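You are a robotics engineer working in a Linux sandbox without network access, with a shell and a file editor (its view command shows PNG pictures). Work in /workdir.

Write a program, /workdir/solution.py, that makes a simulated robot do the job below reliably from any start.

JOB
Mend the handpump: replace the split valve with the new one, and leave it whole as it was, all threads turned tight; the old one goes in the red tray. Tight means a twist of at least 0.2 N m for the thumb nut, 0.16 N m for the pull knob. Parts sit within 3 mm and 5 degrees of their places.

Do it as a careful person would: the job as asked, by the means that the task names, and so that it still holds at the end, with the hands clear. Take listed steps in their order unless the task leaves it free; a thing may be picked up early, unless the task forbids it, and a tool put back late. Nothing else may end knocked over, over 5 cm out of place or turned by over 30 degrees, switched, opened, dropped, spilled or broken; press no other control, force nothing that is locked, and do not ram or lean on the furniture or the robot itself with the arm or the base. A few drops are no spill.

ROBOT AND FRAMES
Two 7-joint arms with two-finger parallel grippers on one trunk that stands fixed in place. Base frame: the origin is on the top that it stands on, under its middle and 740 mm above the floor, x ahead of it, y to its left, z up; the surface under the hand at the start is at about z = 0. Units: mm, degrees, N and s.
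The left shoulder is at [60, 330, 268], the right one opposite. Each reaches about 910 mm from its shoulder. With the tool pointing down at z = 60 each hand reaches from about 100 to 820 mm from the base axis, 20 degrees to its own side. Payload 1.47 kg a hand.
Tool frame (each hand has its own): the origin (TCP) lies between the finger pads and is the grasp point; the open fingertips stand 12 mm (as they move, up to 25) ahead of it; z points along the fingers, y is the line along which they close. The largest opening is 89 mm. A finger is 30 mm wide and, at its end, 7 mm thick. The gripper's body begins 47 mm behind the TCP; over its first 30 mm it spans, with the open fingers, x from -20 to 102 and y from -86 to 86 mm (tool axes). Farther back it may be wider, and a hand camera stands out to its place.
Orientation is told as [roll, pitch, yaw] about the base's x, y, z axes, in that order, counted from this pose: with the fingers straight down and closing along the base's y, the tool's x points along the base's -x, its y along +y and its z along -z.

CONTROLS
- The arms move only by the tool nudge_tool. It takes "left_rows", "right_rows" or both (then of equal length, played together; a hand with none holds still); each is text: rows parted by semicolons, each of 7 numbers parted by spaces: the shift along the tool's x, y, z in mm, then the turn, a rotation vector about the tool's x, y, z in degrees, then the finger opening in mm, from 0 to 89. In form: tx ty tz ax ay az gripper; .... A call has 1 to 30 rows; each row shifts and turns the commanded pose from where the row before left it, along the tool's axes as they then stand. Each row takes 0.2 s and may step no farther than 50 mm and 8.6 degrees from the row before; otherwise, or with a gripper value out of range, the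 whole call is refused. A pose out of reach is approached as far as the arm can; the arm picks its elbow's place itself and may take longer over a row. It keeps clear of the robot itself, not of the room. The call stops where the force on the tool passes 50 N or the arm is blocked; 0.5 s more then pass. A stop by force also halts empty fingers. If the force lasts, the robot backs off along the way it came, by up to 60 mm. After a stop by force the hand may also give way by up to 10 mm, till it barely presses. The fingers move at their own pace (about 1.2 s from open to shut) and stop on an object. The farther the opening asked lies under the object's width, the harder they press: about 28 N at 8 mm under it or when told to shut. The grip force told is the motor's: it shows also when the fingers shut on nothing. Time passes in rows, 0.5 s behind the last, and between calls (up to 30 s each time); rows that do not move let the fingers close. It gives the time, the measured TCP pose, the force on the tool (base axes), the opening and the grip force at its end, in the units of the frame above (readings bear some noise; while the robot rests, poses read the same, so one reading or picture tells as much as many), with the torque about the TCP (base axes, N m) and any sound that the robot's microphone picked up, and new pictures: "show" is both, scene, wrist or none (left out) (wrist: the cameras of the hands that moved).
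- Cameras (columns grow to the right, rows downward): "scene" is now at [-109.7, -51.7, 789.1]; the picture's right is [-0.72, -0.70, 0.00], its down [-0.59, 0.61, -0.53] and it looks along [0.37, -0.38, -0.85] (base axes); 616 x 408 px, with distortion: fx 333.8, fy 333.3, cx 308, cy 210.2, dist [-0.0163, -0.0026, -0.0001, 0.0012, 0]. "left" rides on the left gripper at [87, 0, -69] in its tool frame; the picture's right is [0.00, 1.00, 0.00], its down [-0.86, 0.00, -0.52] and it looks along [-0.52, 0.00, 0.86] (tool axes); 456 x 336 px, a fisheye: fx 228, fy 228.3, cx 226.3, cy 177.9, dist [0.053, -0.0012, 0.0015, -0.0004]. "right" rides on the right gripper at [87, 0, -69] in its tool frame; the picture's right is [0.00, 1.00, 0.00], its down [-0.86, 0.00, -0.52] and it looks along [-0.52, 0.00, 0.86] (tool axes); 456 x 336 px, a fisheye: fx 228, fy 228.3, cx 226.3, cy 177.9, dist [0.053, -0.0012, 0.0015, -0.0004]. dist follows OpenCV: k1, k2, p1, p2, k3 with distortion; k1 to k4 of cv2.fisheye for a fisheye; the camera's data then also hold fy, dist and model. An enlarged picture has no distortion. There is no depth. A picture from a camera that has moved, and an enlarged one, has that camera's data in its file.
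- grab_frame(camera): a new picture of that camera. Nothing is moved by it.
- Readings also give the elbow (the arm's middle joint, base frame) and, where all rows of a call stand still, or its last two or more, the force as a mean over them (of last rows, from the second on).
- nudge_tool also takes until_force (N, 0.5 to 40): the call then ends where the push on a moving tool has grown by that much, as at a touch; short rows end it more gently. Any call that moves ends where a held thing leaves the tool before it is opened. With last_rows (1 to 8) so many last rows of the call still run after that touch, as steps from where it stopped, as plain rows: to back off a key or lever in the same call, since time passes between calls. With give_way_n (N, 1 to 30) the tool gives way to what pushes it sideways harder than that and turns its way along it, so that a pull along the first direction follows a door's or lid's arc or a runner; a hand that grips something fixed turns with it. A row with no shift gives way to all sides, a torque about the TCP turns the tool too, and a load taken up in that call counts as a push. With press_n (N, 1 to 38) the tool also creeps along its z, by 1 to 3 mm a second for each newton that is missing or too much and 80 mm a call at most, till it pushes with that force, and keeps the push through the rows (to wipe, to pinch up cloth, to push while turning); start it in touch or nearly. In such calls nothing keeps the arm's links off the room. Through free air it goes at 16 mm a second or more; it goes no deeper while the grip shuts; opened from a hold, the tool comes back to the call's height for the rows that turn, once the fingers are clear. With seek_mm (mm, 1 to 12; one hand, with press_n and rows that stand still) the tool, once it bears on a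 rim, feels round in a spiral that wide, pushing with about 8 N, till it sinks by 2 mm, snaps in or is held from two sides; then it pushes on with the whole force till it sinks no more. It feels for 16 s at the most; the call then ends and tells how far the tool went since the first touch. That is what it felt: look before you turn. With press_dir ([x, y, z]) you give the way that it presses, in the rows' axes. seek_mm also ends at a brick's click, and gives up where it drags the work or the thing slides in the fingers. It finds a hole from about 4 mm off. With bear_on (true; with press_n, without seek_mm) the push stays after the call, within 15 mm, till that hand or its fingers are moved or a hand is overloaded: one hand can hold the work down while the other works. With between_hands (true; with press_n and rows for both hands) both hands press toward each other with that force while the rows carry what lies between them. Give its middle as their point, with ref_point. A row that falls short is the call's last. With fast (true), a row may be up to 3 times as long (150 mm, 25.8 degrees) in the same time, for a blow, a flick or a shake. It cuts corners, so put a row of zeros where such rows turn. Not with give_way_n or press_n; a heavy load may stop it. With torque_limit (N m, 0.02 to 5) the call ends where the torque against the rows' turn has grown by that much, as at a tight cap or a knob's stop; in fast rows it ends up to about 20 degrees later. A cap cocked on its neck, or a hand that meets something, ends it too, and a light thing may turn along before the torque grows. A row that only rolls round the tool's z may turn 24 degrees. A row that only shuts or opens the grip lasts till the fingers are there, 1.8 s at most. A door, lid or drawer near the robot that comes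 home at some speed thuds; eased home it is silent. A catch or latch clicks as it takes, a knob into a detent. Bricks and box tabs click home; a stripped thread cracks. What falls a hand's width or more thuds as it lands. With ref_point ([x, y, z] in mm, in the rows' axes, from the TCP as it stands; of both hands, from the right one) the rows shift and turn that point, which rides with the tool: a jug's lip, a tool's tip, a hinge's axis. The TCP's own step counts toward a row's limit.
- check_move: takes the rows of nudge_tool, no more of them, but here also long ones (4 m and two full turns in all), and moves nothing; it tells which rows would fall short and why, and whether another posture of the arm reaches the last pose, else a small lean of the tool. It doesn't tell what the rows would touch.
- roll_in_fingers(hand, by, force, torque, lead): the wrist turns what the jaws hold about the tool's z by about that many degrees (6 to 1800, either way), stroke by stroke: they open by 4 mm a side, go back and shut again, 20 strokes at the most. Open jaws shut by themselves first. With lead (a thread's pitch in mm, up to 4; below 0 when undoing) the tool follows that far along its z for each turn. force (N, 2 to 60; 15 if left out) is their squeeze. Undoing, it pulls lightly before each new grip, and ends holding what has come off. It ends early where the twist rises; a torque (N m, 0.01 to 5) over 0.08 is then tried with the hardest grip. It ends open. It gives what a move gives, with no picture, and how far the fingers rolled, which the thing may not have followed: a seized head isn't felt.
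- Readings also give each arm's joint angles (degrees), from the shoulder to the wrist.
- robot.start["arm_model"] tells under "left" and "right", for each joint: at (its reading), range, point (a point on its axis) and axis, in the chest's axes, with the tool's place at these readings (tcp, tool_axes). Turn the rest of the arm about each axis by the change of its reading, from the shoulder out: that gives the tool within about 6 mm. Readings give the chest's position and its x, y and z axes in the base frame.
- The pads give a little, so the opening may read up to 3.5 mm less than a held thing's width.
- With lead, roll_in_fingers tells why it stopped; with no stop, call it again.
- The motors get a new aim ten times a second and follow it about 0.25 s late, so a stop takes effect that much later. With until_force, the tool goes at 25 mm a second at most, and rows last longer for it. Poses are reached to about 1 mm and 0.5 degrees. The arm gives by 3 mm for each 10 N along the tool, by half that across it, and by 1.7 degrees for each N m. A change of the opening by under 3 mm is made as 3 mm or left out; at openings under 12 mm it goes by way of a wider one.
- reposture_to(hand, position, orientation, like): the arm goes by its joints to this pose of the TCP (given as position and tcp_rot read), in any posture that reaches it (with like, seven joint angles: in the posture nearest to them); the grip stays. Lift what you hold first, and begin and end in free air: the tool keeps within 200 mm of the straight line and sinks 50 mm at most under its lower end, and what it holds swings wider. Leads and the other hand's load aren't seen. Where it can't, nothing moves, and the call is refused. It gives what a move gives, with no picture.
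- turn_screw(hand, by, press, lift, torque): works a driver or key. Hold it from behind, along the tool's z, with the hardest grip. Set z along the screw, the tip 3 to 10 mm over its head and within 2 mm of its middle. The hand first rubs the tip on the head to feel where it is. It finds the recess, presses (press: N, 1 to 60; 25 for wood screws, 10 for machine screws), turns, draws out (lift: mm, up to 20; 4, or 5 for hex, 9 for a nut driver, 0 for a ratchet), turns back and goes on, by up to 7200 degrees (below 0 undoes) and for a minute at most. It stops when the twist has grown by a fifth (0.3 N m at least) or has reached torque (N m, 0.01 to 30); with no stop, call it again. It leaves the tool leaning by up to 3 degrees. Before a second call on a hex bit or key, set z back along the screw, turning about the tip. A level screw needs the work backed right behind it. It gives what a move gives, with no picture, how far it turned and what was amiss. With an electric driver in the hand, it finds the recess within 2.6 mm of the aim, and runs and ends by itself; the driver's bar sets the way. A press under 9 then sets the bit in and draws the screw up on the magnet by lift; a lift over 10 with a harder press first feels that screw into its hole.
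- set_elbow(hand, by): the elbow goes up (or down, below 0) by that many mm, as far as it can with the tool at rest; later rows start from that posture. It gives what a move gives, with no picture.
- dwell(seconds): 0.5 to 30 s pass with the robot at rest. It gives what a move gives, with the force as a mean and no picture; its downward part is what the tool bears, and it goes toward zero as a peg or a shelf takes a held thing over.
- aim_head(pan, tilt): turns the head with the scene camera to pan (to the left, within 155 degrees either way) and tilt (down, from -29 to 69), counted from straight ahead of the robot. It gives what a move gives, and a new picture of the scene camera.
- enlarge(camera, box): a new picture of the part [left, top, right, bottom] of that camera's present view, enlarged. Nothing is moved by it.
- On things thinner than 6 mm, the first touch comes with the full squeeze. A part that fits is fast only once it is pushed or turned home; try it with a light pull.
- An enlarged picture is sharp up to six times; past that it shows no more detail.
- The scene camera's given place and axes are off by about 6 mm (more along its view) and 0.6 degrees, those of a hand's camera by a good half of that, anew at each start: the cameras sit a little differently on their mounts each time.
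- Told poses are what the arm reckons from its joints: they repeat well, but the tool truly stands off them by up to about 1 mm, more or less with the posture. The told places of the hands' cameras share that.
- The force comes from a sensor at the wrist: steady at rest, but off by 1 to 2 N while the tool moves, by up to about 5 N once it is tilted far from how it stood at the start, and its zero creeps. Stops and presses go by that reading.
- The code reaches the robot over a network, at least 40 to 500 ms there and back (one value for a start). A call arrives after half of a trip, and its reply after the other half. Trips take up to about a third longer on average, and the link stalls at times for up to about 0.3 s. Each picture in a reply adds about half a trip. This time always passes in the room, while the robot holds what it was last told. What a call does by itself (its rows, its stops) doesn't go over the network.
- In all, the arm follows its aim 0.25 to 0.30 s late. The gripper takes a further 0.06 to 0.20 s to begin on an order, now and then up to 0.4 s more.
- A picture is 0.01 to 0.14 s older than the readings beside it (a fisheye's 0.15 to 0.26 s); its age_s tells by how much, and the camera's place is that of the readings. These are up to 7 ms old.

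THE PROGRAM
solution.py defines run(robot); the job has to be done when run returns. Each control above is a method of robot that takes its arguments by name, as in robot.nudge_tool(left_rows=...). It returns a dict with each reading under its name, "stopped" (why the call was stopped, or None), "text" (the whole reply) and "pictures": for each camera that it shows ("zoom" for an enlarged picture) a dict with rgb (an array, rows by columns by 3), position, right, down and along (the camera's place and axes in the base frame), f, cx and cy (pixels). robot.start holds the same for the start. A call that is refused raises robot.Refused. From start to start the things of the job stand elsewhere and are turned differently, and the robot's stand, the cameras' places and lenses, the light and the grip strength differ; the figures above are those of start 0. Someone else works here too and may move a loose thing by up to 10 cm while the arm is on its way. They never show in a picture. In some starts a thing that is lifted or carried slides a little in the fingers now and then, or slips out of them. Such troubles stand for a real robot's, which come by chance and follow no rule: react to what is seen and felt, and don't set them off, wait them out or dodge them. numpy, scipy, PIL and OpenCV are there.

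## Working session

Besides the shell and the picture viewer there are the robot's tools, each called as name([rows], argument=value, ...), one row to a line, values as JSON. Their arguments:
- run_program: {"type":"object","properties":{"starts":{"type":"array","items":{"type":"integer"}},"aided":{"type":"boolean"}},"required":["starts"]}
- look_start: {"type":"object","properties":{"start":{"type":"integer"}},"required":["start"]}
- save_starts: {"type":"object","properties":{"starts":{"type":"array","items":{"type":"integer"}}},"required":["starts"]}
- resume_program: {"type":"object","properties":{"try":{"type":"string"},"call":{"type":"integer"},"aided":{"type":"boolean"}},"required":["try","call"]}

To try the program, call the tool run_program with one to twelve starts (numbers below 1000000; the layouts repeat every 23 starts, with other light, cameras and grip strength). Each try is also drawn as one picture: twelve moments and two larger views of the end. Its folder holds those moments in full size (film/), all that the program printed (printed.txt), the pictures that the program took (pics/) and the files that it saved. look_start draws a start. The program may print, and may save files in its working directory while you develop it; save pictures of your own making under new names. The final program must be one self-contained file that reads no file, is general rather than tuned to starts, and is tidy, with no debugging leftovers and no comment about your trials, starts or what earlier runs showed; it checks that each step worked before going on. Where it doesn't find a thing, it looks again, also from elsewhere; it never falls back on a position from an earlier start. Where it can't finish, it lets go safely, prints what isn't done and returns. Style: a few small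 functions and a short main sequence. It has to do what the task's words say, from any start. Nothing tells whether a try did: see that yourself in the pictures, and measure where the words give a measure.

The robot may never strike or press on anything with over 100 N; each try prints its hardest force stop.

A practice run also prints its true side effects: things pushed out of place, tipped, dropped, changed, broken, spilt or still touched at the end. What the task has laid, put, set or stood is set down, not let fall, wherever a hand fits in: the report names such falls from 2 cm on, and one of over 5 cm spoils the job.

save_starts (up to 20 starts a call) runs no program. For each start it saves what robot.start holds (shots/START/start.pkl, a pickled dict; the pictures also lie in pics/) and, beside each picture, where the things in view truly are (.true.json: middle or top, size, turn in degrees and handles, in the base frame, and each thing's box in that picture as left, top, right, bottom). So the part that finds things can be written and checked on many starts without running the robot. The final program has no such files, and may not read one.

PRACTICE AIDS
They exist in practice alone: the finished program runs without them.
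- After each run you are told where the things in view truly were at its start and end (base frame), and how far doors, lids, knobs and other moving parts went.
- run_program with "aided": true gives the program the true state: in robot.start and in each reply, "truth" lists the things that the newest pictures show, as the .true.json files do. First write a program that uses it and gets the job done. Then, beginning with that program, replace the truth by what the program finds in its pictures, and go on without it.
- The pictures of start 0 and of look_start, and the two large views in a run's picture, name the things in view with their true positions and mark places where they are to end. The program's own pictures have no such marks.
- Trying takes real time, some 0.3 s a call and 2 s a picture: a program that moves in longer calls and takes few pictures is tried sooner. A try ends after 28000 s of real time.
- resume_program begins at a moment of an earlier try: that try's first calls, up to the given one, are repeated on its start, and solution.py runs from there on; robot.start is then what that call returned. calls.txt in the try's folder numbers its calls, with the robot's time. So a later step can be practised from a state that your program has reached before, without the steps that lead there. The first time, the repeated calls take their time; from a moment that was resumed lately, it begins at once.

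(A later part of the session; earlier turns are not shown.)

```bash
cd /workdir; ls; wc -l src/*.py; cat src/a_motion.py
```

```text
dev
lg.sh
lib_show.py
mk.sh
mk2.sh
mont.py
pics
runs
shots
solution.py
src
src_old1
start0
t1.py
view
  223 src/a_motion.py
  198 src/b_camera.py
  123 src/c_bench.py
  552 src/d_job.py
 1096 total
"""Mend the handpump: open it, swap the split valve for the new one, close it and tighten its threads."""
from contextlib import suppress
from dataclasses import dataclass, replace

import cv2
import numpy as np
from scipy import ndimage, optimize, signal
from scipy.spatial.transform import Rotation

# The pump, in mm. Its two tie rods lie on a line through its axis; heights are above the table.
ROD_SPAN, ROD_TOP, PITCH = 52, 166, 1.25
THREAD_START, NUT_HOME = 154.5, 147
HEAD_RISE, EAR_TOP = 46.5, 21
FOOT_BOLTS = [(along, across) for along in (-69, 69) for across in (-31, 31)]
NUT_TWIST, KNOB_TWIST = 0.3, 0.24
TRAY = 120, 96

# A pose of the tool is (x, y, z, yaw, tilt). The tilt is about the line of the jaws; above 0 it lifts the camera's side.
UP, TURN, TILT = np.eye(5)[2:]
LEAN = -15  # the tilt that keeps the wrist out where the work is close to the arm's base

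# The hand as discs: offset toward its camera, along its jaws and toward the arm's base; radius; height over the TCP.
HAND = [(0, 0, 0, 34, -26), (0, 55, 0, 26, 20), (0, -55, 0, 26, 20), (0, 0, 0, 60, 42), (92, 0, 0, 20, 47),
        (-45, 0, 0, 30, 80), (0, 0, 0, 45, 130), (0, 0, 76, 55, 185), (0, 0, 160, 55, 210)]
GIVE = np.array([0.15, 0.15, 0.3])  # mm by which the arm gives for each newton
SHUNNED = 245  # an arm does not get this close to the other's base
XS, YS, TALL = np.arange(-300, 750, 4.0), np.arange(-800, 800, 4.0), 280


class Trouble(Exception):
    """A step did not work."""


def require(condition, complaint):
    if not condition:
        raise Trouble(complaint)


def wrap(angle):
    return (angle + 180) % 360 - 180


def heading(angle):
    return np.stack([np.cos(np.radians(angle)), np.sin(np.radians(angle))], -1)


def bearing(vector):
    return np.degrees(np.arctan2(vector[..., 1], vector[..., 0]))


def apart(a, b):
    return np.linalg.norm(np.asarray(a)[..., :2] - np.asarray(b)[..., :2], axis=-1)


def at_height(pose, z):
    return np.r_[pose[:2], z, pose[3:]]


def tool_axes(roll, pitch, yaw):
    return Rotation.from_euler("xyz", [roll, pitch, yaw], degrees=True).as_matrix() @ np.diag([-1.0, 1.0, -1.0])


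def eased(steps):
    """Fractions of a way of so many steps, with shorter ones at both ends."""
    count = int(np.ceil(steps))
    if count < 2:
        return np.ones(1)
    pace = np.r_[0.35, 0.7, np.ones(count - 2), 0.7, 0.35]
    return np.cumsum(pace) / pace.sum()


# ---------------------------------------------------------------- moving

class Arm:
    """One arm with its hand and the camera on it."""

    def __init__(self, robot, side):
        self.robot, self.side = robot, side
        model = robot.start["arm_model"][side]
        self.base, self.roll_sense = np.array(model["point"][0][:2]), np.sign(model["axis"][6][2])
        self.other_base = self.base * (1, -1)
        self.mount, self.bias, self.grip = np.zeros(6), np.zeros(3), 89
        self.note(robot.start)
        self.sync()

    def note(self, reply):
        """Take in the readings. Tilts go in steps of 3 degrees, so that their scatter does not build up."""
        def read(name):
            return np.array(reply[f"{self.side}_{name}"], float)
        self.lean = read("tcp_rot")[:2]
        self.pose = np.r_[read("position"), read("tcp_rot")[2], 3 * round(self.lean[1] / 3)]
        self.force = np.array(reply.get(f"{self.side}_mean force", read("contact_force")), float)
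        self.twist, self.width, self.joints = read("ft_torque")[2], float(read("width")), read("joint angles")
        return reply

    def sync(self):
        self.aim, self.aim_lean = self.pose.copy(), self.lean.copy()

    def wrist_angle(self, pose):
        """0 where the hand's camera faces away from the arm's base."""
        return wrap(pose[..., 3] - bearing(pose[..., :2] - self.base) - 180)

    def wrist_place(self, pose):
        return pose[..., :2] + 247 * np.sin(np.radians(pose[..., 4:])) * heading(pose[..., 3])

    def stretch(self, pose):
        """How far the wrist is from the shoulder. Under 115 mm, the elbow would swing down over the table."""
        return np.hypot(apart(self.wrist_place(pose), self.base) - 76, pose[..., 2] + 247 * np.cos(np.radians(pose[..., 4])) - 268)

    def facing(self, xy, z, wrist):
        return np.r_[xy[:2], z, bearing(xy[:2] - self.base) + 180 + wrist, 0]

    def rows(self, poses, grips):
        """The rows that lead the commanded pose through these poses, as a call's argument."""
        rows, place, axes = [], self.aim[:3], tool_axes(*self.aim_lean, self.aim[3])
        for pose, grip in zip(poses, grips):
            goal = tool_axes(0, pose[4], pose[3])
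            turn = Rotation.from_matrix(axes.T @ goal).as_rotvec(degrees=True)
            rows.append(" ".join(f"{v:.3f}" for v in (*axes.T @ (pose[:3] - place), *turn, grip)))
            place, axes = pose[:3], goal
        return {f"{self.side}_rows": "; ".join(rows)}

    def play(self, poses, grips=None, **options):
        """Run through the poses; tells whether a touch or twist asked for in the options ended it."""
        poses = np.array(poses, float)
        grips = np.broadcast_to(self.grip if grips is None else grips, len(poses))
        for i in range(0, len(poses), 30):
            part = poses[i:i + 30]
            reply = self.note(self.robot.nudge_tool(**self.rows(part, grips[i:i + 30]), **options))
            self.aim, self.aim_lean, self.grip = part[-1].copy(), np.r_[0, part[-1, 4]], grips[i:i + 30][-1]
            if reply["stopped"] or "out of reach" in reply["text"] or np.linalg.norm(self.pose[:3] - self.aim[:3]) > 8:
                self.sync()
                why = reply["stopped"] or "out of reach"
                upset = any(words in why for words in ("left the tool", "blocked", "out of reach"))
                require(options and not upset, f"the arm was stopped: {why}")
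                return True
        return False

    def line(self, goal, step):
        """Poses along a straight line, which starts and ends gently."""
        change = goal - self.aim
        change[3] = wrap(change[3])
        return self.aim + np.outer(eased(max(np.linalg.norm(change[:3]) / step, np.hypot(*change[3:]) / 8)), change)

    def arc(self, stops, step):
        """Poses that lead round the arm's base through the stops, the wrist staying within its range."""
        polar = np.array([[apart(pose, self.base), bearing(pose[:2] - self.base), pose[2], self.wrist_angle(pose), pose[4]]
                          for pose in (self.aim, *stops)])
        roll = self.joints[6] * self.roll_sense
        polar[0, 3] = roll + wrap(polar[0, 3] - roll)
        legs = []
        for start, change in zip(polar, np.diff(polar, axis=0)):
            length = np.linalg.norm([change[0], np.radians(change[1]) * (start[0] + max(change[0], 0)), change[2]])
            legs.append(start + np.outer(eased(max(length / step, np.hypot(change[1] + change[3], change[4]) / 8)), change))
        radius, angle, z, wrist, tilt = np.vstack(legs).T
        return np.c_[self.base + radius[:, None] * heading(angle), z, angle + 180 + wrist, tilt]

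    def fly(self, poses):
        """Run through free air, where the readings tell how far the commanded pose has drifted."""
        self.play(poses)
        self.aim[:3] += 0.5 * (self.pose[:3] - self.aim[:3])
        self.aim[3] += 0.5 * wrap(self.pose[3] - self.aim[3])
        self.aim_lean = 0.5 * (self.aim_lean + self.lean)

    def swing_out(self, radius, angle):
        if self.aim[2] < 400:
            self.level(400)
        self.fly(self.arc([self.facing(self.base + radius * heading(angle), 430, 0)], 45))

    def level(self, z, step=30):
        self.fly(self.line(at_height(self.aim, z), step))

    def centre(self, goal):
        for _ in range(4):
            self.fly(self.line(goal, 15))
            if apart(self.pose, goal) < 0.35:
                break

    def feel(self, goal, force, step=1.5):
        """Go straight toward the goal; tells whether something stopped the tool, twice in the same place."""
        touch = np.inf
        while self.play(self.line(goal, step), until_force=force):
            if np.linalg.norm(self.pose[:3] - touch) < 0.6:
                return True
            touch = self.pose[:3]
        return False

    def seek(self):
        """Feel round for the hole that the held thing has missed."""
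        self.note(self.robot.nudge_tool(**self.rows([self.aim] * 3, [self.grip] * 3), press_n=8, seek_mm=4))
        self.sync()

    def jaws(self, opening):
        self.play([self.aim] * 2, [self.grip, opening])

    def bears(self):
        """The steady downward pull on the tool."""
        self.play([self.aim] * 3)
        return -self.force[2]

    def raise_elbow(self):
        self.note(self.robot.set_elbow(hand=self.side, by=200))

    def tuck_elbow(self):
        """Close to its base the arm gets low only with the elbow swung to its left."""
        if self.joints[2] > -10:
            like = self.joints + (self.joints[2] + 30) * np.array([0.6, 0, -1, 0, -1, 0, 0.6])
            self.note(self.robot.reposture_to(hand=self.side, position=self.aim[:3].tolist(), like=like.tolist(),
                                              orientation=[0, float(self.aim[4]), float(wrap(self.aim[3]))]))

    def reaches(self, poses):
        return "every row is in reach" in self.robot.check_move(**self.rows(poses, [self.grip] * len(poses)))["text"]

    def frame(self):
        return self.robot.grab_frame(camera=self.side)["pictures"][self.side]

    def close_up(self, point, span):
        """An enlarged picture of what lies within the span round a point."""
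        frame = self.frame()
        pixels = project(frame, point + span * np.c_[heading(np.arange(0, 360, 45)), np.zeros(8)])
        box = np.clip(np.r_[pixels.min(0), pixels.max(0)], 0, frame["rgb"].shape[1::-1] * 2)
        zoom = self.robot.enlarge(camera=self.side, box=box.astype(int).tolist())["pictures"]["zoom"]
        return remounted(tinted(zoom), self.mount, self.bias)
```

```bash
cd /workdir; cat src/c_bench.py
```

```text
# ---------------------------------------------------------------- the bench

@dataclass(eq=False)
class Thing:
    """Something on the table, as an upright cylinder; its place is the middle of its foot."""
    name: str
    radius: float
    height: float
    place: np.ndarray = None
    yaw: float = 0
    stalk: float = 0    # the height of a thin upper part


@dataclass(eq=False)
class Part(Thing):
    hold: float = 0     # the TCP's height over its foot in the grip
    width: float = 0    # where it is gripped
    gap: float = 0      # the opening to take it and let it go
    rings: tuple = ()   # round edges to know it by: radius, height over its foot
    likeness: float = 0.5
    ways: tuple = ()    # ways to hold it in the pump, the plainest first, each as the three that follow
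    grips: tuple = ()   # the tool's yaws, from the pump's, at which the hand fits there
    tilt: float = 0
    sweep: int = 0      # how far a nut is turned to either side of that yaw
    fallen: Thing = None    # the same part lying on its side
    upright: Thing = None   # and the other way round
    size: tuple = ()    # of a lying part: along its axis and across it
    seat: np.ndarray = None
    untouched: bool = False
    home: float = None  # of a nut: the TCP's height with the fingertips on it, as it was found

    def __post_init__(self):
        if self.fallen:
            self.fallen = replace(self.fallen, upright=self)

    def poses(self, places, yaws, tilt):
        """The tool's poses that hold the part at these places, with these yaws; a tilted finger has a lower corner."""
        x, y, z = np.transpose(places)
        return np.stack(np.broadcast_arrays(x, y, z + self.hold + 0.2 * abs(tilt), yaws, tilt), -1)


def new_parts():
    between_rods = [((33, -33, 147, -147), tilt, 0) for tilt in (0, -9)]
    beside_knob = [((0, 180), 0, 40), ((28, -28, 152, -152), 0, 13)]
    fallen_nut = Part("fallen nut", 16, 26, hold=28, width=24.5, gap=38, grips=(0,), tilt=LEAN, size=(13, 26))
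    fallen_barrel = Part("fallen barrel", 43, 52, hold=35, width=51.5, gap=77, grips=(0, 180), tilt=LEAN, size=(70, 52))
    nuts = [Part(f"{which} thumb nut", 13, 17, hold=31, width=24.5, gap=33, rings=((12.8, 16.6), (4.4, 16.6)),
                 ways=beside_knob, fallen=fallen_nut) for which in ("first", "second")]
    head = Part("head", 75, 75, stalk=177, hold=165, width=39.5, gap=60, rings=((20, 164), (18, 171), (16, 174)),
                likeness=0.3, ways=[((90, -90), 0, 0)])
    barrel = Part("barrel", 27, 68, hold=76, width=51.5, gap=68, rings=((26, 68), (23, 68)), likeness=0.65,
                  ways=between_rods, fallen=fallen_barrel)
    valves = [Part(f"{which} valve", 26, 19, hold=35, width=16, gap=26, rings=((26, 4), (13, 8), (8, 19)), ways=between_rods)
              for which in ("split", "new")]
    return nuts, head, barrel, *valves


class Bench:
    """A map of the table top. What is neither bare wood nor a known thing counts as tall."""

    def __init__(self, views):
        self.cells, self.colours, self.brass, self.things = plane(XS, YS, 0), fused(views, XS, YS), brass_map(views), []
        votes = sum((sample(view, bare_wood(view), self.cells) > 0.5) * 1 for view in views)
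        wood = ndimage.binary_opening(votes >= 2, iterations=3)
        patches = ndimage.label(wood)[0]
        table = patches == np.argmax(np.bincount(patches[wood]))
        self.top = cv2.fillConvexPoly(table * np.uint8(0), cv2.convexHull(cv2.findNonZero(table * np.uint8(1))), 1) > 0
        self.bare = ndimage.binary_opening(table & (votes >= 3), iterations=3)
        self.to_edge = 4 * ndimage.distance_transform_edt(self.bare)

    def near_wood(self, reach):
        return self.top & (4 * ndimage.distance_transform_edt(~self.bare) < reach)

    def find(self, colour, size):
        """The likeliest place and turn of an oblong thing of this colour and size."""
        place, turn, _ = find_patch(colour(self.colours) * self.near_wood(size[1] / 2 + 20), XS, YS, size)
        return np.r_[place, 0], turn

    def find_valve(self, pump, ruled_out):
        """The likeliest place of the new valve: a disc that is yellower and lighter than the table on all its sides."""
        red, blue, bright = np.moveaxis(self.colours, -1, 0)
        ring = np.uint8(abs(np.hypot(*np.mgrid[-10:11, -10:11]) - 9.5) < 0.5)
        scores = np.min([cv2.GaussianBlur(image, (0, 0), 2.7) - cv2.dilate(cv2.GaussianBlur(image, (0, 0), 1.2), ring)
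                         for image in (-blue - abs(red), bright - blue - abs(red))], 0)
        scores *= self.near_wood(46) * np.exp(-(apart(self.cells, pump + (100, 0, 0)) / 500) ** 2)
        for place, radius in ruled_out:
            scores[apart(self.cells, place) < radius] = 0
        return np.r_[peak(scores, XS, YS)[0], 0]

    def find_brass(self, views, ruled_out):
        """The likeliest place where brass has come to lie since the map was made, if any."""
        scores = brass_map(views) * self.near_wood(60) * (self.to_tall > 15) * (ndimage.maximum_filter(self.brass, 7) < 0.12)
        for place, radius in ruled_out:
            scores[apart(self.cells, place) < radius] = 0
        place, score = peak(ndimage.gaussian_filter(scores, 1), XS, YS)
        return np.r_[place, 0] if score > 0.14 else None

    def mark_tall(self, known):
        unknown = self.top & ~self.bare
        for place, radius in known:
            unknown &= apart(self.cells, place) > radius
        self.to_tall = 4 * ndimage.distance_transform_edt(~ndimage.binary_opening(unknown, iterations=5))

    @staticmethod
    def at(image, xy):
        return ndimage.map_coordinates(image, [(xy[..., 0] - XS[0]) / 4, (xy[..., 1] - YS[0]) / 4], order=0, mode="nearest")

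    def room(self, poses, base, load=None, skip=()):
        """For each pose, the least gap that the hand and its load leave to what stands on the table."""
        out, side, back, radius, up = np.array(HAND + ([(0, 0, 0, load.radius, -load.hold)] if load else [])).T[..., None]
        tilt = np.outer(np.arange(len(up)) < len(HAND), np.radians(poses[:, 4]))
        sin, cos = np.sin(tilt), np.cos(tilt)
        offsets = out * cos - up * sin, side, back
        directions = heading(poses[:, 3] + 180), heading(poses[:, 3] + 90), heading(bearing(base - poses[:, :2]))
        middle = poses[:, :2] + sum(offset[..., None] * direction for offset, direction in zip(offsets, directions))
        bottom = poses[:, 2] + up * cos + out * sin - radius * abs(sin)
        gaps = [np.maximum(self.at(self.to_tall, middle) - radius, bottom - TALL)]
        gaps += [np.maximum(apart(middle, thing.place) - girth - radius, bottom - thing.place[2] - height)
                 for thing in self.things if thing is not load and thing not in skip
                 for girth, height in ((thing.radius, thing.height), (min(thing.radius, 25), thing.stalk))]
        return np.min(gaps, (0, 1))
```

```bash
cd /workdir; sed -n 1,290p src/d_job.py
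```

```text
# ---------------------------------------------------------------- the job

class Job:
    def __init__(self, robot):
        self.robot, self.arms = robot, [Arm(robot, side) for side in ("left", "right")]
        self.nuts, self.head, self.barrel, self.old_valve, self.new_valve = new_parts()
        self.pump, self.tray = Thing("pump", 60, ROD_TOP), Thing("tray", 70, 24)
        self.kept_free = Thing("berth for the head", 60, 0)
        self.views, self.false_leads = [], []
        self.arm = self.worker = self.helper = None
        self.held, self.held_shift, self.held_turn, self.held_tilt = None, 0, 0, 0

    # ---- getting about

    def route(self, goal, *beyond):
        """A level way to over the goal, as low as leaves room: straight round, or turning the hand out in front."""
        arm = self.arm
        front = [arm.facing(arm.base + (330, 0), arm.aim[2], arm.wrist_angle(pose)) for pose in (arm.aim, goal)]
        for stops in ([], front):
            way = np.vstack([arm.aim, arm.arc([*stops, at_height(goal, arm.aim[2])], 35)])
            for z in np.arange(max(arm.aim[2], goal[2]), 490, 10):
                way[:, 2] = z
                if self.bench.room(way, arm.base, self.held).min() > 14:
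                    break
            if arm.reaches([*way[:-1:len(way) // 25 + 1], way[-1], goal, *beyond]):
                return way
        return None

    def travel(self, goal):
        """Go up as far as the way needs, across, and gently down to the pose."""
        arm, way = self.arm, self.route(goal)
        require(way is not None, "the arm finds no way there")
        arm.fly([*arm.line(way[0], 30), *way[1:]])
        if apart(goal, arm.base) < 230 and goal[2] < 150:
            arm.tuck_elbow()
        elif abs(arm.joints[2]) > 25:
            arm.raise_elbow()
        require(way[0, 2] < goal[2] + 1 or not arm.feel(goal, 6, 10), "something is in the hand's way")

    def rate(self, poses, sweep=0, room=None):
        """Poses are better the more room they leave and the less they wind the wrist or fold the arm."""
        if room is None:
            beneath = [thing for thing in self.bench.things if apart(thing.place, poses[0]) < thing.radius]
            room = self.bench.room(poses, self.arm.base, self.held, beneath)
        wrist, fold = abs(self.arm.wrist_angle(poses)) + sweep, np.maximum(135 - self.arm.stretch(poses), 0)
        return np.where(fold > 20, -np.inf, np.minimum(room, 35) - 0.08 * wrist - 3 * np.maximum(wrist - 135, 0) - fold)

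    def choose(self, poses, scores):
        """The best of the poses that the arm can reach from above."""
        for _ in range(40):
            pose = poses[np.argmax(scores)]
            if scores.max() > -np.inf and self.route(pose) is not None:
                return pose
            scores = np.where((abs(poses - pose) < (18, 18, 18, 10, 3)).all(1), -np.inf, scores)
        raise Trouble("the arm cannot reach the place")

    def hover(self, place, z, wrist=None, back=0):
        """Bring the hand over a place, or so far back from it; higher up where it has no room."""
        poses = np.array([self.arm.facing(place, z + up, angle) for up in (0, 50, 100, 150) for angle in range(-120, 121, 20)])
        poses[:, :2] += back * heading(poses[:, 3])
        room = self.bench.room(poses, self.arm.base, self.held)
        wish = 0.6 * (poses[:, 2] - z) + (0 if wrist is None else abs(self.arm.wrist_angle(poses) - wrist))
        self.travel(self.choose(poses, self.rate(poses, room=room) - wish - 200 * (room < 5)))

    def rest(self, arm):
        """Swing an arm out to its side, as far as its shoulder, which bulges to its right, stays clear."""
        angles = np.linspace(bearing(arm.pose[:2] - arm.base), 90 * np.sign(arm.base[1]), 12)
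        clear = self.bench.at(self.bench.to_tall, arm.base + 100 * heading(angles - 90)) > 75
        arm.swing_out(360, angles[max(np.argmin(np.r_[clear, False]) - 1, 0)])
        arm.raise_elbow()

    def use(self, arm):
        if arm is not self.arm:
            self.rest(self.arm)
            self.arm = arm

    # ---- looking

    def look_round(self):
        """Pictures of the whole table, from other places on each call. The left arm's shoulder needs room to swing out."""
        radius = 420 - len(self.views) % 30 * 4
        self.arms[1].swing_out(radius, -15)
        for arm, angles in zip(self.arms, ((-50, -20), (55, 20, -15, -50, -90))):
            for angle in angles:
                arm.swing_out(radius, angle)
                if angle in (angles[0], angles[-1]):
                    arm.raise_elbow()
                self.views.append(tinted(arm.frame()))
        self.views += [tinted(self.robot.aim_head(pan=pan, tilt=64)["pictures"]["scene"]) for pan in (55, -55, 0)]

    def survey(self):
        """Map the table, pick the arm that has the most room, and measure the pump and the new valve with it."""
        self.look_round()
        bench = self.bench = Bench(self.views[-20:])
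        self.pump.place, self.pump.yaw = bench.find(greenness, (165, 88))
        self.tray.place, self.tray.yaw = bench.find(redness, TRAY)
        posts = [(0, 0), *(arm.base for arm in self.arms)]
        ruled_out = [(place, 65) for place in (self.pump.place, *posts)] + [(place, 40) for place in self.false_leads[-2:]]
        self.new_valve.place = bench.find_valve(self.pump.place, ruled_out)
        bench.things = [self.pump, self.tray, self.new_valve]
        bench.mark_tall([(self.pump.place, 110), (self.tray.place, 90), (self.new_valve.place, 45), *((post, 100) for post in posts)])
        self.worker, self.helper = sorted(self.arms, key=lambda arm: min(apart(thing.place, arm.base) for thing in bench.things))
        self.arm = self.worker
        self.rest(self.helper)
        self.measure_pump()
        if not self.finds(self.new_valve):
            self.false_leads.append(self.new_valve.place)
            raise Trouble("the new valve is not seen")
        self.kept_free.place = np.r_[self.berth(self.head, 0)[:2], 0]
        bench.things.append(self.kept_free)

    def measure_pump(self):
        arm = self.arm
        arm.mount, views = np.zeros(6), []
        for wrist in (-100, 0, 100):
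            self.hover(self.pump.place, 270, wrist)
            views.append(arm.close_up(self.pump.place + (0, 0, 160), 85))
        pump, arm.mount = fit_pump(views, np.r_[self.pump.place[:2], self.pump.yaw])
        pump[2] = spout_side([remounted(view, arm.mount) for view in views], pump)
        self.set_seats(pump)
        for part in (*self.nuts, self.head, self.barrel, self.old_valve, self.new_valve):
            self.check_grips(part)
        for part in (*self.nuts, self.head, self.barrel, self.old_valve):
            part.place = np.r_[part.seat[:2], NUT_HOME if part in self.nuts else part.seat[2]]
            part.yaw, part.untouched = pump[2], True
            self.bench.things.append(part)

    def set_seats(self, pump):
        self.pump.place, self.pump.yaw = np.r_[pump[:2], 0], pump[2]
        for part, along, z in ((self.nuts[0], ROD_SPAN, THREAD_START), (self.nuts[1], -ROD_SPAN, THREAD_START),
                               (self.head, 0, 43), (self.barrel, 0, 28), (self.old_valve, 0, 24), (self.new_valve, 0, 24)):
            part.seat = np.r_[on_pump(pump, along), z]

    def trust_feel(self):
        """The fingers have felt where the rods stand; that corrects the pump's place and what the camera sees."""
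        first, second = (nut.seat[:2] for nut in self.nuts)
        self.arm.bias[:2] += (first + second) / 2 - self.pump.place[:2]
        self.set_seats(np.r_[(first + second) / 2, bearing(first - second)])

    def check_grips(self, part):
        """Keep those ways to hold the part in the pump that the arm reaches with room to spare, the best first."""
        for grips, part.tilt, part.sweep in part.ways:
            poses, sweep = part.poses(part.seat, self.pump.yaw + np.array(grips), part.tilt), part.sweep * TURN
            scores = self.rate(poses, part.sweep)
            good = [i for i in np.argsort(-scores)
                    if scores[i] > -np.inf and self.route(poses[i], poses[i] + sweep, poses[i] - sweep) is not None]
            if good:
                part.grips = [grips[i] for i in good if scores[i] > scores[good[0]] - 12]
                return
        raise Trouble(f"the arm cannot reach the {part.name}")

    def seat_pose(self, part, z):
        """The best pose to hold the part in the pump, with its foot at this height."""
        return part.poses(np.r_[part.seat[:2], z], self.pump.yaw + part.grips[0], part.tilt)

    def sights(self, part, place):
        """Look for a part at a place from close by, and note just where it is if it is there."""
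        with suppress(Trouble):
            if apart(place, part.seat) < 30:
                place = part.seat
                self.travel(self.seat_pose(part, place[2] + 70))
            else:
                require(self.bench.at(self.bench.to_tall, place[None]) > 15, "something tall stands there")
                require(apart(place, self.arm.other_base) > SHUNNED, "the other arm is in the way")
                self.hover(place, place[2] + part.hold + 70)
            view = self.arm.close_up(place + (0, 0, part.rings[0][1]), part.rings[0][0] + 22)
            found, score = find_rings(view, place, [(radius, place[2] + z) for radius, z in part.rings], 12, 0.4)
            if score > part.likeness:
                part.place = np.r_[found, place[2]]
                if part is self.new_valve:
                    part.yaw = valve_yaw(view, part.place)
                return True
        return False

    def other_parts(self, part):
        return [thing for thing in self.bench.things if isinstance(thing, Part) and thing is not part]

    def guesses(self, part):
        """Where to look for a part: where it was, then where wider views from several sides show its like."""
        last, pump = part.place, np.r_[self.pump.place[:2], self.pump.yaw]
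        tried = [thing.place for thing in self.other_parts(part)] + [on_pump(pump, *bolt) for bolt in FOOT_BOLTS]
        yield last
        for wrist in (0, 100, -100):
            with suppress(Trouble):
                self.hover(last, 340, wrist)
                view = self.arm.close_up(np.r_[last[:2], part.rings[0][1]], 170)
                place, score = find_rings(view, last, part.rings, 150, 1.2, tried)
                if score > 0.6 * part.likeness:
                    tried.append(place)
                    yield np.r_[place, 0]

    def finds(self, part):
        return any(self.sights(part, place) for place in self.guesses(part))

    def locate(self, thing, colour, size, back=0):
        """Look for an oblong thing by its colour, round where it was, till it is seen from above; gives that view."""
        for wrist in (None, None, 90, None, -90, None):
            self.hover(thing.place, 260, wrist, back)
            view = self.arm.close_up(thing.place, 1.6 * max(size))
            xs, ys = np.add.outer(thing.place[:2], np.arange(-50, 51) * max(size) / 30)
            place, yaw, contrast = find_patch(np.nan_to_num(colour(sample(view, view["tint"], plane(xs, ys, 20)))), xs, ys, size)
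            near = apart(place, thing.place) < 5 + max(size) / 8
            if contrast > 0.25:
                thing.place, thing.yaw = np.r_[place, 0], yaw
                if near:
                    return view
        raise Trouble(f"the {thing.name} is not seen")

    # ---- taking and leaving parts

    def grips_it(self, part):
        return abs(self.arm.width - part.width) < 3.5

    def take(self, part):
        self.use(self.worker)
        self.arm.jaws(part.gap + 12)
        if not part.untouched and not self.finds(part):
            self.recover(part)
        part.untouched = False
        self.pick_up(part)

    def pick_up(self, part):
        in_pump = not part.upright and apart(part.place, part.seat) < 8
        if in_pump and part in self.nuts:
            self.unscrew(part)
        elif in_pump:
            self.grasp(part, self.seat_pose(part, part.seat[2]), part.gap)
        else:
            self.grasp(part, self.grip_pose(part), part.gap + 12)
        self.hold(part, part.seat if in_pump else part.place)
        if part is self.head:
            self.lift_head(in_pump)
        else:
            self.arm.level(self.arm.aim[2] + 15, 4)

    def grip_pose(self, part):
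        """How to take a part from the table: as it goes into the pump, if that is possible."""
        yaws = np.r_[part.yaw + np.array(part.grips), [] if part.upright else range(0, 360, 20)]
        poses = np.vstack([part.poses(part.place, yaws, tilt) for tilt in {part.tilt, 0, LEAN}])
        awkward = (poses[:, 4] != part.tilt) | (np.arange(len(poses)) % len(yaws) >= len(part.grips))
        return self.choose(poses, self.rate(poses) - 25 * awkward - 0.3 * abs(poses[:, 4] - part.tilt))

    def grasp(self, part, pose, opening):
        arm = self.arm
        arm.jaws(opening)
        self.travel(pose + 30 * UP)
        arm.centre(pose + 30 * UP)
        arm.feel(pose, 6, 4)
        require(arm.pose[2] < pose[2] + 8, f"the fingers hit something at the {part.name}")
        arm.jaws(part.width - 10)

    def hold(self, part, place):
        """Note how the part at this place sits in the fingers."""
        require(self.grips_it(part), f"the fingers missed the {part.name}")
        pose = self.arm.pose
        self.held, self.held_turn, self.held_tilt = part, pose[3] - part.yaw, pose[4]
        self.held_shift = (place[:2] - pose[:2]) @ heading(pose[3])

    def recover(self, part):
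        """Search the whole table for a lost part. What is not there, but was lost at the pump, is felt for in its seat."""
        self.look_round()
        self.rest(self.helper)
        known = [(thing.place, min(thing.radius, 30) + 12) for thing in self.other_parts(part)]
        place = self.bench.find_brass(self.views[-10:], known + [(lead, 30) for lead in self.false_leads[-2:]])
        if place is None:
            require(apart(part.place, self.pump.place) < 90, f"the {part.name} is not seen")
            part.place = part.seat.copy()
            return
        self.false_leads.append(place)
        self.fetch(part, place)
        self.use(self.worker)
        require(self.finds(part), f"the {part.name} is not seen")

    def fetch(self, part, place):
        """Make a stray part stand upright where the working arm can take it, with the other arm if it lies close to that."""
        if apart(place, self.helper.base) <= SHUNNED:
            self.use(self.helper)
        if not self.sights(part, place):
            require(part.fallen, f"the {part.name} is not seen")
            part = part.fallen
            part.place = place
            view = self.locate(part, brassiness, part.size, 75)
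            part.upright.place, part.yaw = part.place, hub_side(view, part.place, part.yaw)
        self.false_leads.pop()
        if part.upright or self.arm is self.helper:
            self.pick_up(part)
            self.park(part)
```

```bash
cd /workdir; sed -n 290,560p src/d_job.py
```

```text
    def stand_up(self, pose):
        """Lower the fallen part, tipped, till it rests steeply on the rim of one end, and let it settle."""
        arm, part = self.arm, self.held
        self.travel(pose + 30 * UP)
        require(arm.feel(pose - 22 * UP, 3), f"the {part.name} does not touch down")
        self.held, part.upright.place = None, np.r_[arm.pose[:2], 0]
        arm.jaws(part.gap + 12)
        arm.fly(arm.line(arm.aim + np.r_[50 * heading(pose[3]), 100, 0, 0], 20))

    def lift_head(self, in_pump):
        """The head, the gasket and the guide plate come along on the plunger."""
        empty = self.arm.bears()
        self.arm.level(350 if in_pump else 185, 5)
        require(self.arm.bears() - empty > 4.5, "the head does not hang on the plunger")

    def let_go(self, z):
        part, arm = self.held, self.arm
        require(self.grips_it(part), f"the {part.name} has slipped out")
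        part.place = np.r_[arm.pose[:2] + self.held_shift * heading(arm.pose[3]), z]
        part.yaw, self.held = arm.pose[3] - self.held_turn, None
        arm.jaws(part.gap)
        arm.level(z + max(part.height, part.stalk) + 43, 15)

    def set_down(self, pose):
        self.travel(pose + 15 * UP)
        require(self.arm.feel(pose - 12 * UP, 4), f"the {self.held.name} does not touch down")
        self.let_go(0)

    def berth(self, part, tilt):
        """A pose that stands the part on bare wood and leaves room for the work to come."""
        bench, arm = self.bench, self.arm
        spots = bench.cells[::3, ::3][bench.to_edge[::3, ::3] > min(part.radius, 35) + 22]
        spots = spots[(spots[:, 0] > 80) & (apart(spots, (0, 0)) > part.radius + 150)]
        for user in (arm, self.worker):
            spots = spots[(abs(apart(spots, user.base) - 410) < 195) & (apart(spots, user.other_base) > SHUNNED + 10)]
        yaws = [self.pump.yaw + part.grips[0]] if part is self.head else range(0, 360, 30)
        poses = np.vstack([part.poses(spots, yaw, tilt) for yaw in yaws])
        room = bench.room(poses, arm.base, part, [self.kept_free if part is self.head else part.upright])
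        require((room > 8).any(), f"there is no room for the {part.name}")
        crowding = sum(np.maximum(part.radius + (115 if part.height > 30 else 80) - apart(poses, thing.place), 0)
                       for thing in (self.pump, self.tray, self.new_valve) if thing is not part)
        crowding += sum(weight * np.maximum(gap - apart(arm.wrist_place(poses), post), 0)
                        for post, gap, weight in ((arm.base, 250, 1), (arm.other_base, 350, 0.5), ((0, 0), 170, 2)))
        scores = self.rate(poses, room=room) + 0.4 * np.minimum(bench.at(bench.to_edge, poses), 80) - 0.6 * crowding
        return self.choose(poses[room > 8], (scores - 0.05 * apart(poses, arm.pose))[room > 8])

    def park(self, part):
        put, tip = (self.stand_up, 66) if part.upright else (self.set_down, 0)
        pose = self.berth(part, self.held_tilt + tip)
        try:
            put(pose)
        except Trouble:
            if self.grips_it(part):
                self.bench.things.append(Thing("something in the way", 40, 30, np.r_[pose[:2], 0]))
            raise

    def discard(self, part):
        """Lay the held part in the tray, off its middle or with the hand leaning if that is easier to reach."""
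        self.locate(self.tray, redness, TRAY)
        tray = np.r_[self.tray.place[:2], self.tray.yaw]
        spots = np.array([np.r_[on_pump(tray, along, across), 4] for along in (0, -20, 20) for across in (0, -9, 9)])
        poses = np.vstack([part.poses(spots, yaw, tilt) for yaw in range(0, 360, 20) for tilt in {self.held_tilt, LEAN}])
        awkward = 2 * np.maximum(SHUNNED + 5 - apart(poses, self.arm.other_base), 0) + abs(poses[:, 4] - self.held_tilt)
        self.set_down(self.choose(poses, self.rate(poses) - 0.5 * apart(poses, tray) - awkward))
        self.locate(self.tray, redness, TRAY)
        require(apart(part.place, self.tray.place) < 40, f"the {part.name} is not in the tray")

    # ---- putting the pump together

    def insert(self, part, force=8):
        """Lower the held part to its seat, feeling round for it if need be."""
        arm, grips = self.arm, np.array(part.grips)
        grip = grips[np.argmin(abs(wrap(grips - self.held_turn)))]
        if abs(wrap(grip - self.held_turn)) < 5:
            grip = self.held_turn
        require(grip == self.held_turn or part is not self.new_valve, "the valve is held the wrong way round")
        require(abs(self.held_shift) < 4 and self.held_tilt == part.tilt, f"the {part.name} is held askew")
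        pose = part.poses(part.seat, self.pump.yaw + grip, part.tilt)
        pose[:2] -= self.held_shift * heading(pose[3])
        self.travel(pose + 20 * UP)
        arm.centre(pose + 20 * UP)
        arm.feel(pose - 5 * UP, force)
        if arm.pose[2] > pose[2] + 3:
            arm.seek()
        require(abs(arm.pose[2] - pose[2]) < 3, f"the {part.name} does not go to its seat")
        self.let_go(part.seat[2])

    def fit_valve(self, valve):
        self.insert(valve)
        require(self.finds(valve), "the valve is not seen")
        require(apart(valve.place, valve.seat) < 2.5 and abs(wrap(valve.yaw - self.pump.yaw)) < 4.5, "the valve sits askew")

    def thread_head(self, head):
        """Hang the head over the rods by what its holes show and lower it; tells whether the rods went through."""
        arm = self.arm
        arm.level(345, 5)
        for _ in range(3):
            weight, ears = arm.bears(), arm.pose[:3] + (0, 0, EAR_TOP - head.hold)
            guess = np.r_[ears[:2], arm.pose[3] - self.held_turn]
            seen = np.mean([ear_holes(arm.close_up(ears, 75), guess, ears[2]) for _ in range(2)], 0)
            self.held_turn, error = arm.pose[3] - seen[2], np.r_[head.seat[:2] - seen[:2], 0, wrap(self.pump.yaw - seen[2]), 0]
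            arm.centre(arm.pose + error)
            if np.linalg.norm(error) < 1.2:
                break
        upper, lower = at_height(arm.pose, 310), np.r_[0.65 * arm.pose[:2] + 0.35 * head.seat[:2], 275, arm.pose[3:]]
        return all(not arm.feel(goal, 3) and arm.bears() > weight - 2 for goal in (upper, lower))

    def fit_head(self, head):
        """Lower the head onto the barrel, push the plunger down upright, and try the knob's thread."""
        arm, home = self.arm, head.seat[2] + head.hold
        self.travel(np.r_[head.seat[:2], 345, self.pump.yaw + self.held_turn, self.held_tilt])
        require(any(self.thread_head(head) for _ in range(4)), "the head catches on the rods")
        arm.feel(at_height(arm.aim, home + HEAD_RISE - 5), 4)
        require(arm.pose[2] < home + HEAD_RISE + 6, "the head does not sit on the barrel")
        axis = head.seat[:2] - self.held_shift * heading(arm.pose[3])
        arm.centre(np.r_[axis, arm.pose[2:]])
        arm.feel(at_height(arm.aim, home), 12)
        require(arm.pose[2] < home + 8, "the plunger does not go down")
        unwound, tight = arm.aim.copy(), self.wind(KNOB_TWIST, 60)
        arm.play([arm.aim + min(wrap(unwound[3] - arm.aim[3]), 8) * TURN])
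        self.let_go(head.seat[2])
        require(tight, "the knob does not get tight")

    def gauge(self, nut):
        """Feel the nut's height with the fingertips astride its rod; end with the open jaws round it."""
        arm, over = self.arm, self.seat_pose(nut, THREAD_START + 18)
        arm.jaws(nut.gap)
        if apart(arm.pose, over) > 5:
            self.travel(over)
        arm.centre(over)
        arm.jaws(14)
        require(arm.feel(over - 20 * UP, 3), f"the {nut.name} is not felt on its rod")
        arm.play([arm.aim - 1.5 * UP] * 2)
        nut.home = nut.home or arm.pose[2]
        nut.place[2] = NUT_HOME + arm.pose[2] - nut.home
        arm.play([arm.aim + 5 * UP] * 2, [14, nut.gap])
        require(not arm.feel(at_height(over, nut.place[2] + nut.hold), 6, 4), f"the fingers hit something at the {nut.name}")

    def stroke(self, nut, sense, pace=20, **options):
        """Let the nut go, go back, grip it and turn it: undoing with sense 1, under a light pull; else under a light push."""
        arm, start = self.arm, self.seat_pose(nut, nut.place[2]) - sense * nut.sweep * TURN
        back = start + np.outer(np.linspace(wrap(arm.aim[3] - start[3]), 0, 5), TURN)
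        arm.play([arm.aim, arm.aim, *back, start], [arm.grip] + [nut.gap] * 6 + [nut.width - 10])
        self.feel_rod(nut)
        angles = np.arange(2 * nut.sweep, 0, -pace)[::-1]
        stopped = arm.play(start + sense * (1.5 * UP + np.outer(angles, TURN + PITCH / 360 * UP)), **options)
        self.feel_rod(nut)
        if not stopped:
            arm.aim[:3] += 0.3 * (arm.pose[:3] - GIVE * arm.force - arm.aim[:3])
        nut.place[2] = np.clip(nut.place[2] + PITCH * wrap(arm.pose[3] - start[3]) / 360, NUT_HOME - 2, THREAD_START)
        return stopped

    def feel_rod(self, nut):
        """Jaws that are shut on a nut have its rod midway between them."""
        require(self.grips_it(nut), f"the fingers missed the {nut.name}")
        across = heading(self.arm.pose[3] + 90)
        nut.seat[:2] += 0.3 * across * (across @ (self.arm.pose[:2] - nut.seat[:2]))
        nut.place[:2] = nut.seat[:2]

    def unscrew(self, nut):
        self.gauge(nut)
        for _ in range(2000 // nut.sweep):
            self.stroke(nut, 1)
            loose = nut.place[2] > THREAD_START - 1.5 and self.arm.force[2] > -2
            if loose and not self.arm.feel(self.arm.aim + 5 * UP, 5, 1):
                return
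        raise Trouble(f"the {nut.name} does not come off")

    def wind(self, twist, most):
        """Turn on clockwise in small steps; tells whether the twist rose to this much."""
        for _ in range(int(most / 2)):
            if self.arm.twist >= twist:
                break
            self.arm.play([self.arm.aim - 2 * TURN] * 2)
        return self.arm.twist >= twist

    def start_nut(self, nut):
        """Screw the nut on till it stands just over the guide plate, which one nut alone would tip."""
        self.insert(nut, 4)
        for _ in range(5):
            self.gauge(nut)
            if nut.place[2] < NUT_HOME + 0.8:
                return
            for _ in range(int(min(nut.place[2] - NUT_HOME - 0.3, 6) / (PITCH * 2 * nut.sweep / 360))):
                require(not (self.stroke(nut, -1, torque_limit=0.25) and self.wind(0.2, 8)), f"the {nut.name} binds")
        raise Trouble(f"the {nut.name} does not run down")

    def tighten(self, nut, twist):
        self.gauge(nut)
        tight = any(self.stroke(nut, -1, 4, torque_limit=0.8 * twist + 0.04) and self.wind(twist, 8)
                    for _ in range(800 // nut.sweep))
        self.arm.jaws(nut.gap)
        require(tight and abs(nut.place[2] - NUT_HOME) < 2.5, f"the {nut.name} does not get tight in its place")

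    # ---- steps and their upsets

    def shift(self, part, put):
        if self.held and (self.held is not part or self.arm is self.helper or put not in (self.park, self.discard)):
            self.park(self.held)
        if not self.held:
            self.take(part)
        put(part)

    def take_stock(self):
        """After an upset: a part that has left the fingers is to be looked for below them."""
        part, arm = self.held, self.arm
        if part and not self.grips_it(part):
            part = part.upright or part
            over_seat = apart(arm.pose, part.seat) < 8
            part.place, self.held = np.r_[arm.pose[:2], part.seat[2] * over_seat], None
        if arm and not self.held and arm.grip < arm.width + 2:
            arm.jaws(min(arm.width + 10, 89))
            arm.level(arm.aim[2] + 50, 10)

    def manage(self, name, step, *args):
        """Do a step, in up to eight tries."""
        for _ in range(8):
            try:
                self.take_stock()
                step(*args)
                return True
            except (Trouble, self.robot.Refused) as trouble:
                print(f"{name}: {trouble}")
        return False

    def withdraw(self):
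        if self.held:
            self.park(self.held)
        if self.arm:
            self.arm.swing_out(360, bearing(self.arm.pose[:2] - self.arm.base))

    def lower_here(self):
        """The last resort: lower what is held till it rests on something, and let it go."""
        if self.held:
            self.arm.feel(at_height(self.arm.aim, self.held.hold - 5), 4, 4)
            self.let_go(self.arm.pose[2] - self.held.hold)


def run(robot):
    job = Job(robot)
    first, second = job.nuts
    steps = [("find the pump, the new valve and the tray", job.survey),
             ("take off the first nut", job.shift, first, job.park),
             ("take off the second nut", job.shift, second, job.park),
             ("note where the rods were felt", job.trust_feel),
             ("lift off the head", job.shift, job.head, job.park),
             ("lift out the barrel", job.shift, job.barrel, job.park),
             ("put the split valve in the tray", job.shift, job.old_valve, job.discard),
             ("put in the new valve", job.shift, job.new_valve, job.fit_valve),
             ("put back the barrel", job.shift, job.barrel, job.insert),
             ("put back the head", job.shift, job.head, job.fit_head),
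             ("run down the second nut", job.shift, second, job.start_nut),
             ("run down the first nut", job.shift, first, job.start_nut),
             ("make the first nut snug", job.tighten, first, 0.12),
             ("tighten the second nut", job.tighten, second, NUT_TWIST),
             ("tighten the first nut", job.tighten, first, NUT_TWIST),
             ("try the second nut again", job.tighten, second, NUT_TWIST)]
    while steps and job.manage(*steps[0]):
        steps.pop(0)
    if not job.manage("clear the hand", job.withdraw):
        job.manage("let go", job.lower_here)
    print("Not done: " + "; ".join(name for name, *_ in steps) if steps else "The pump is mended.")
```

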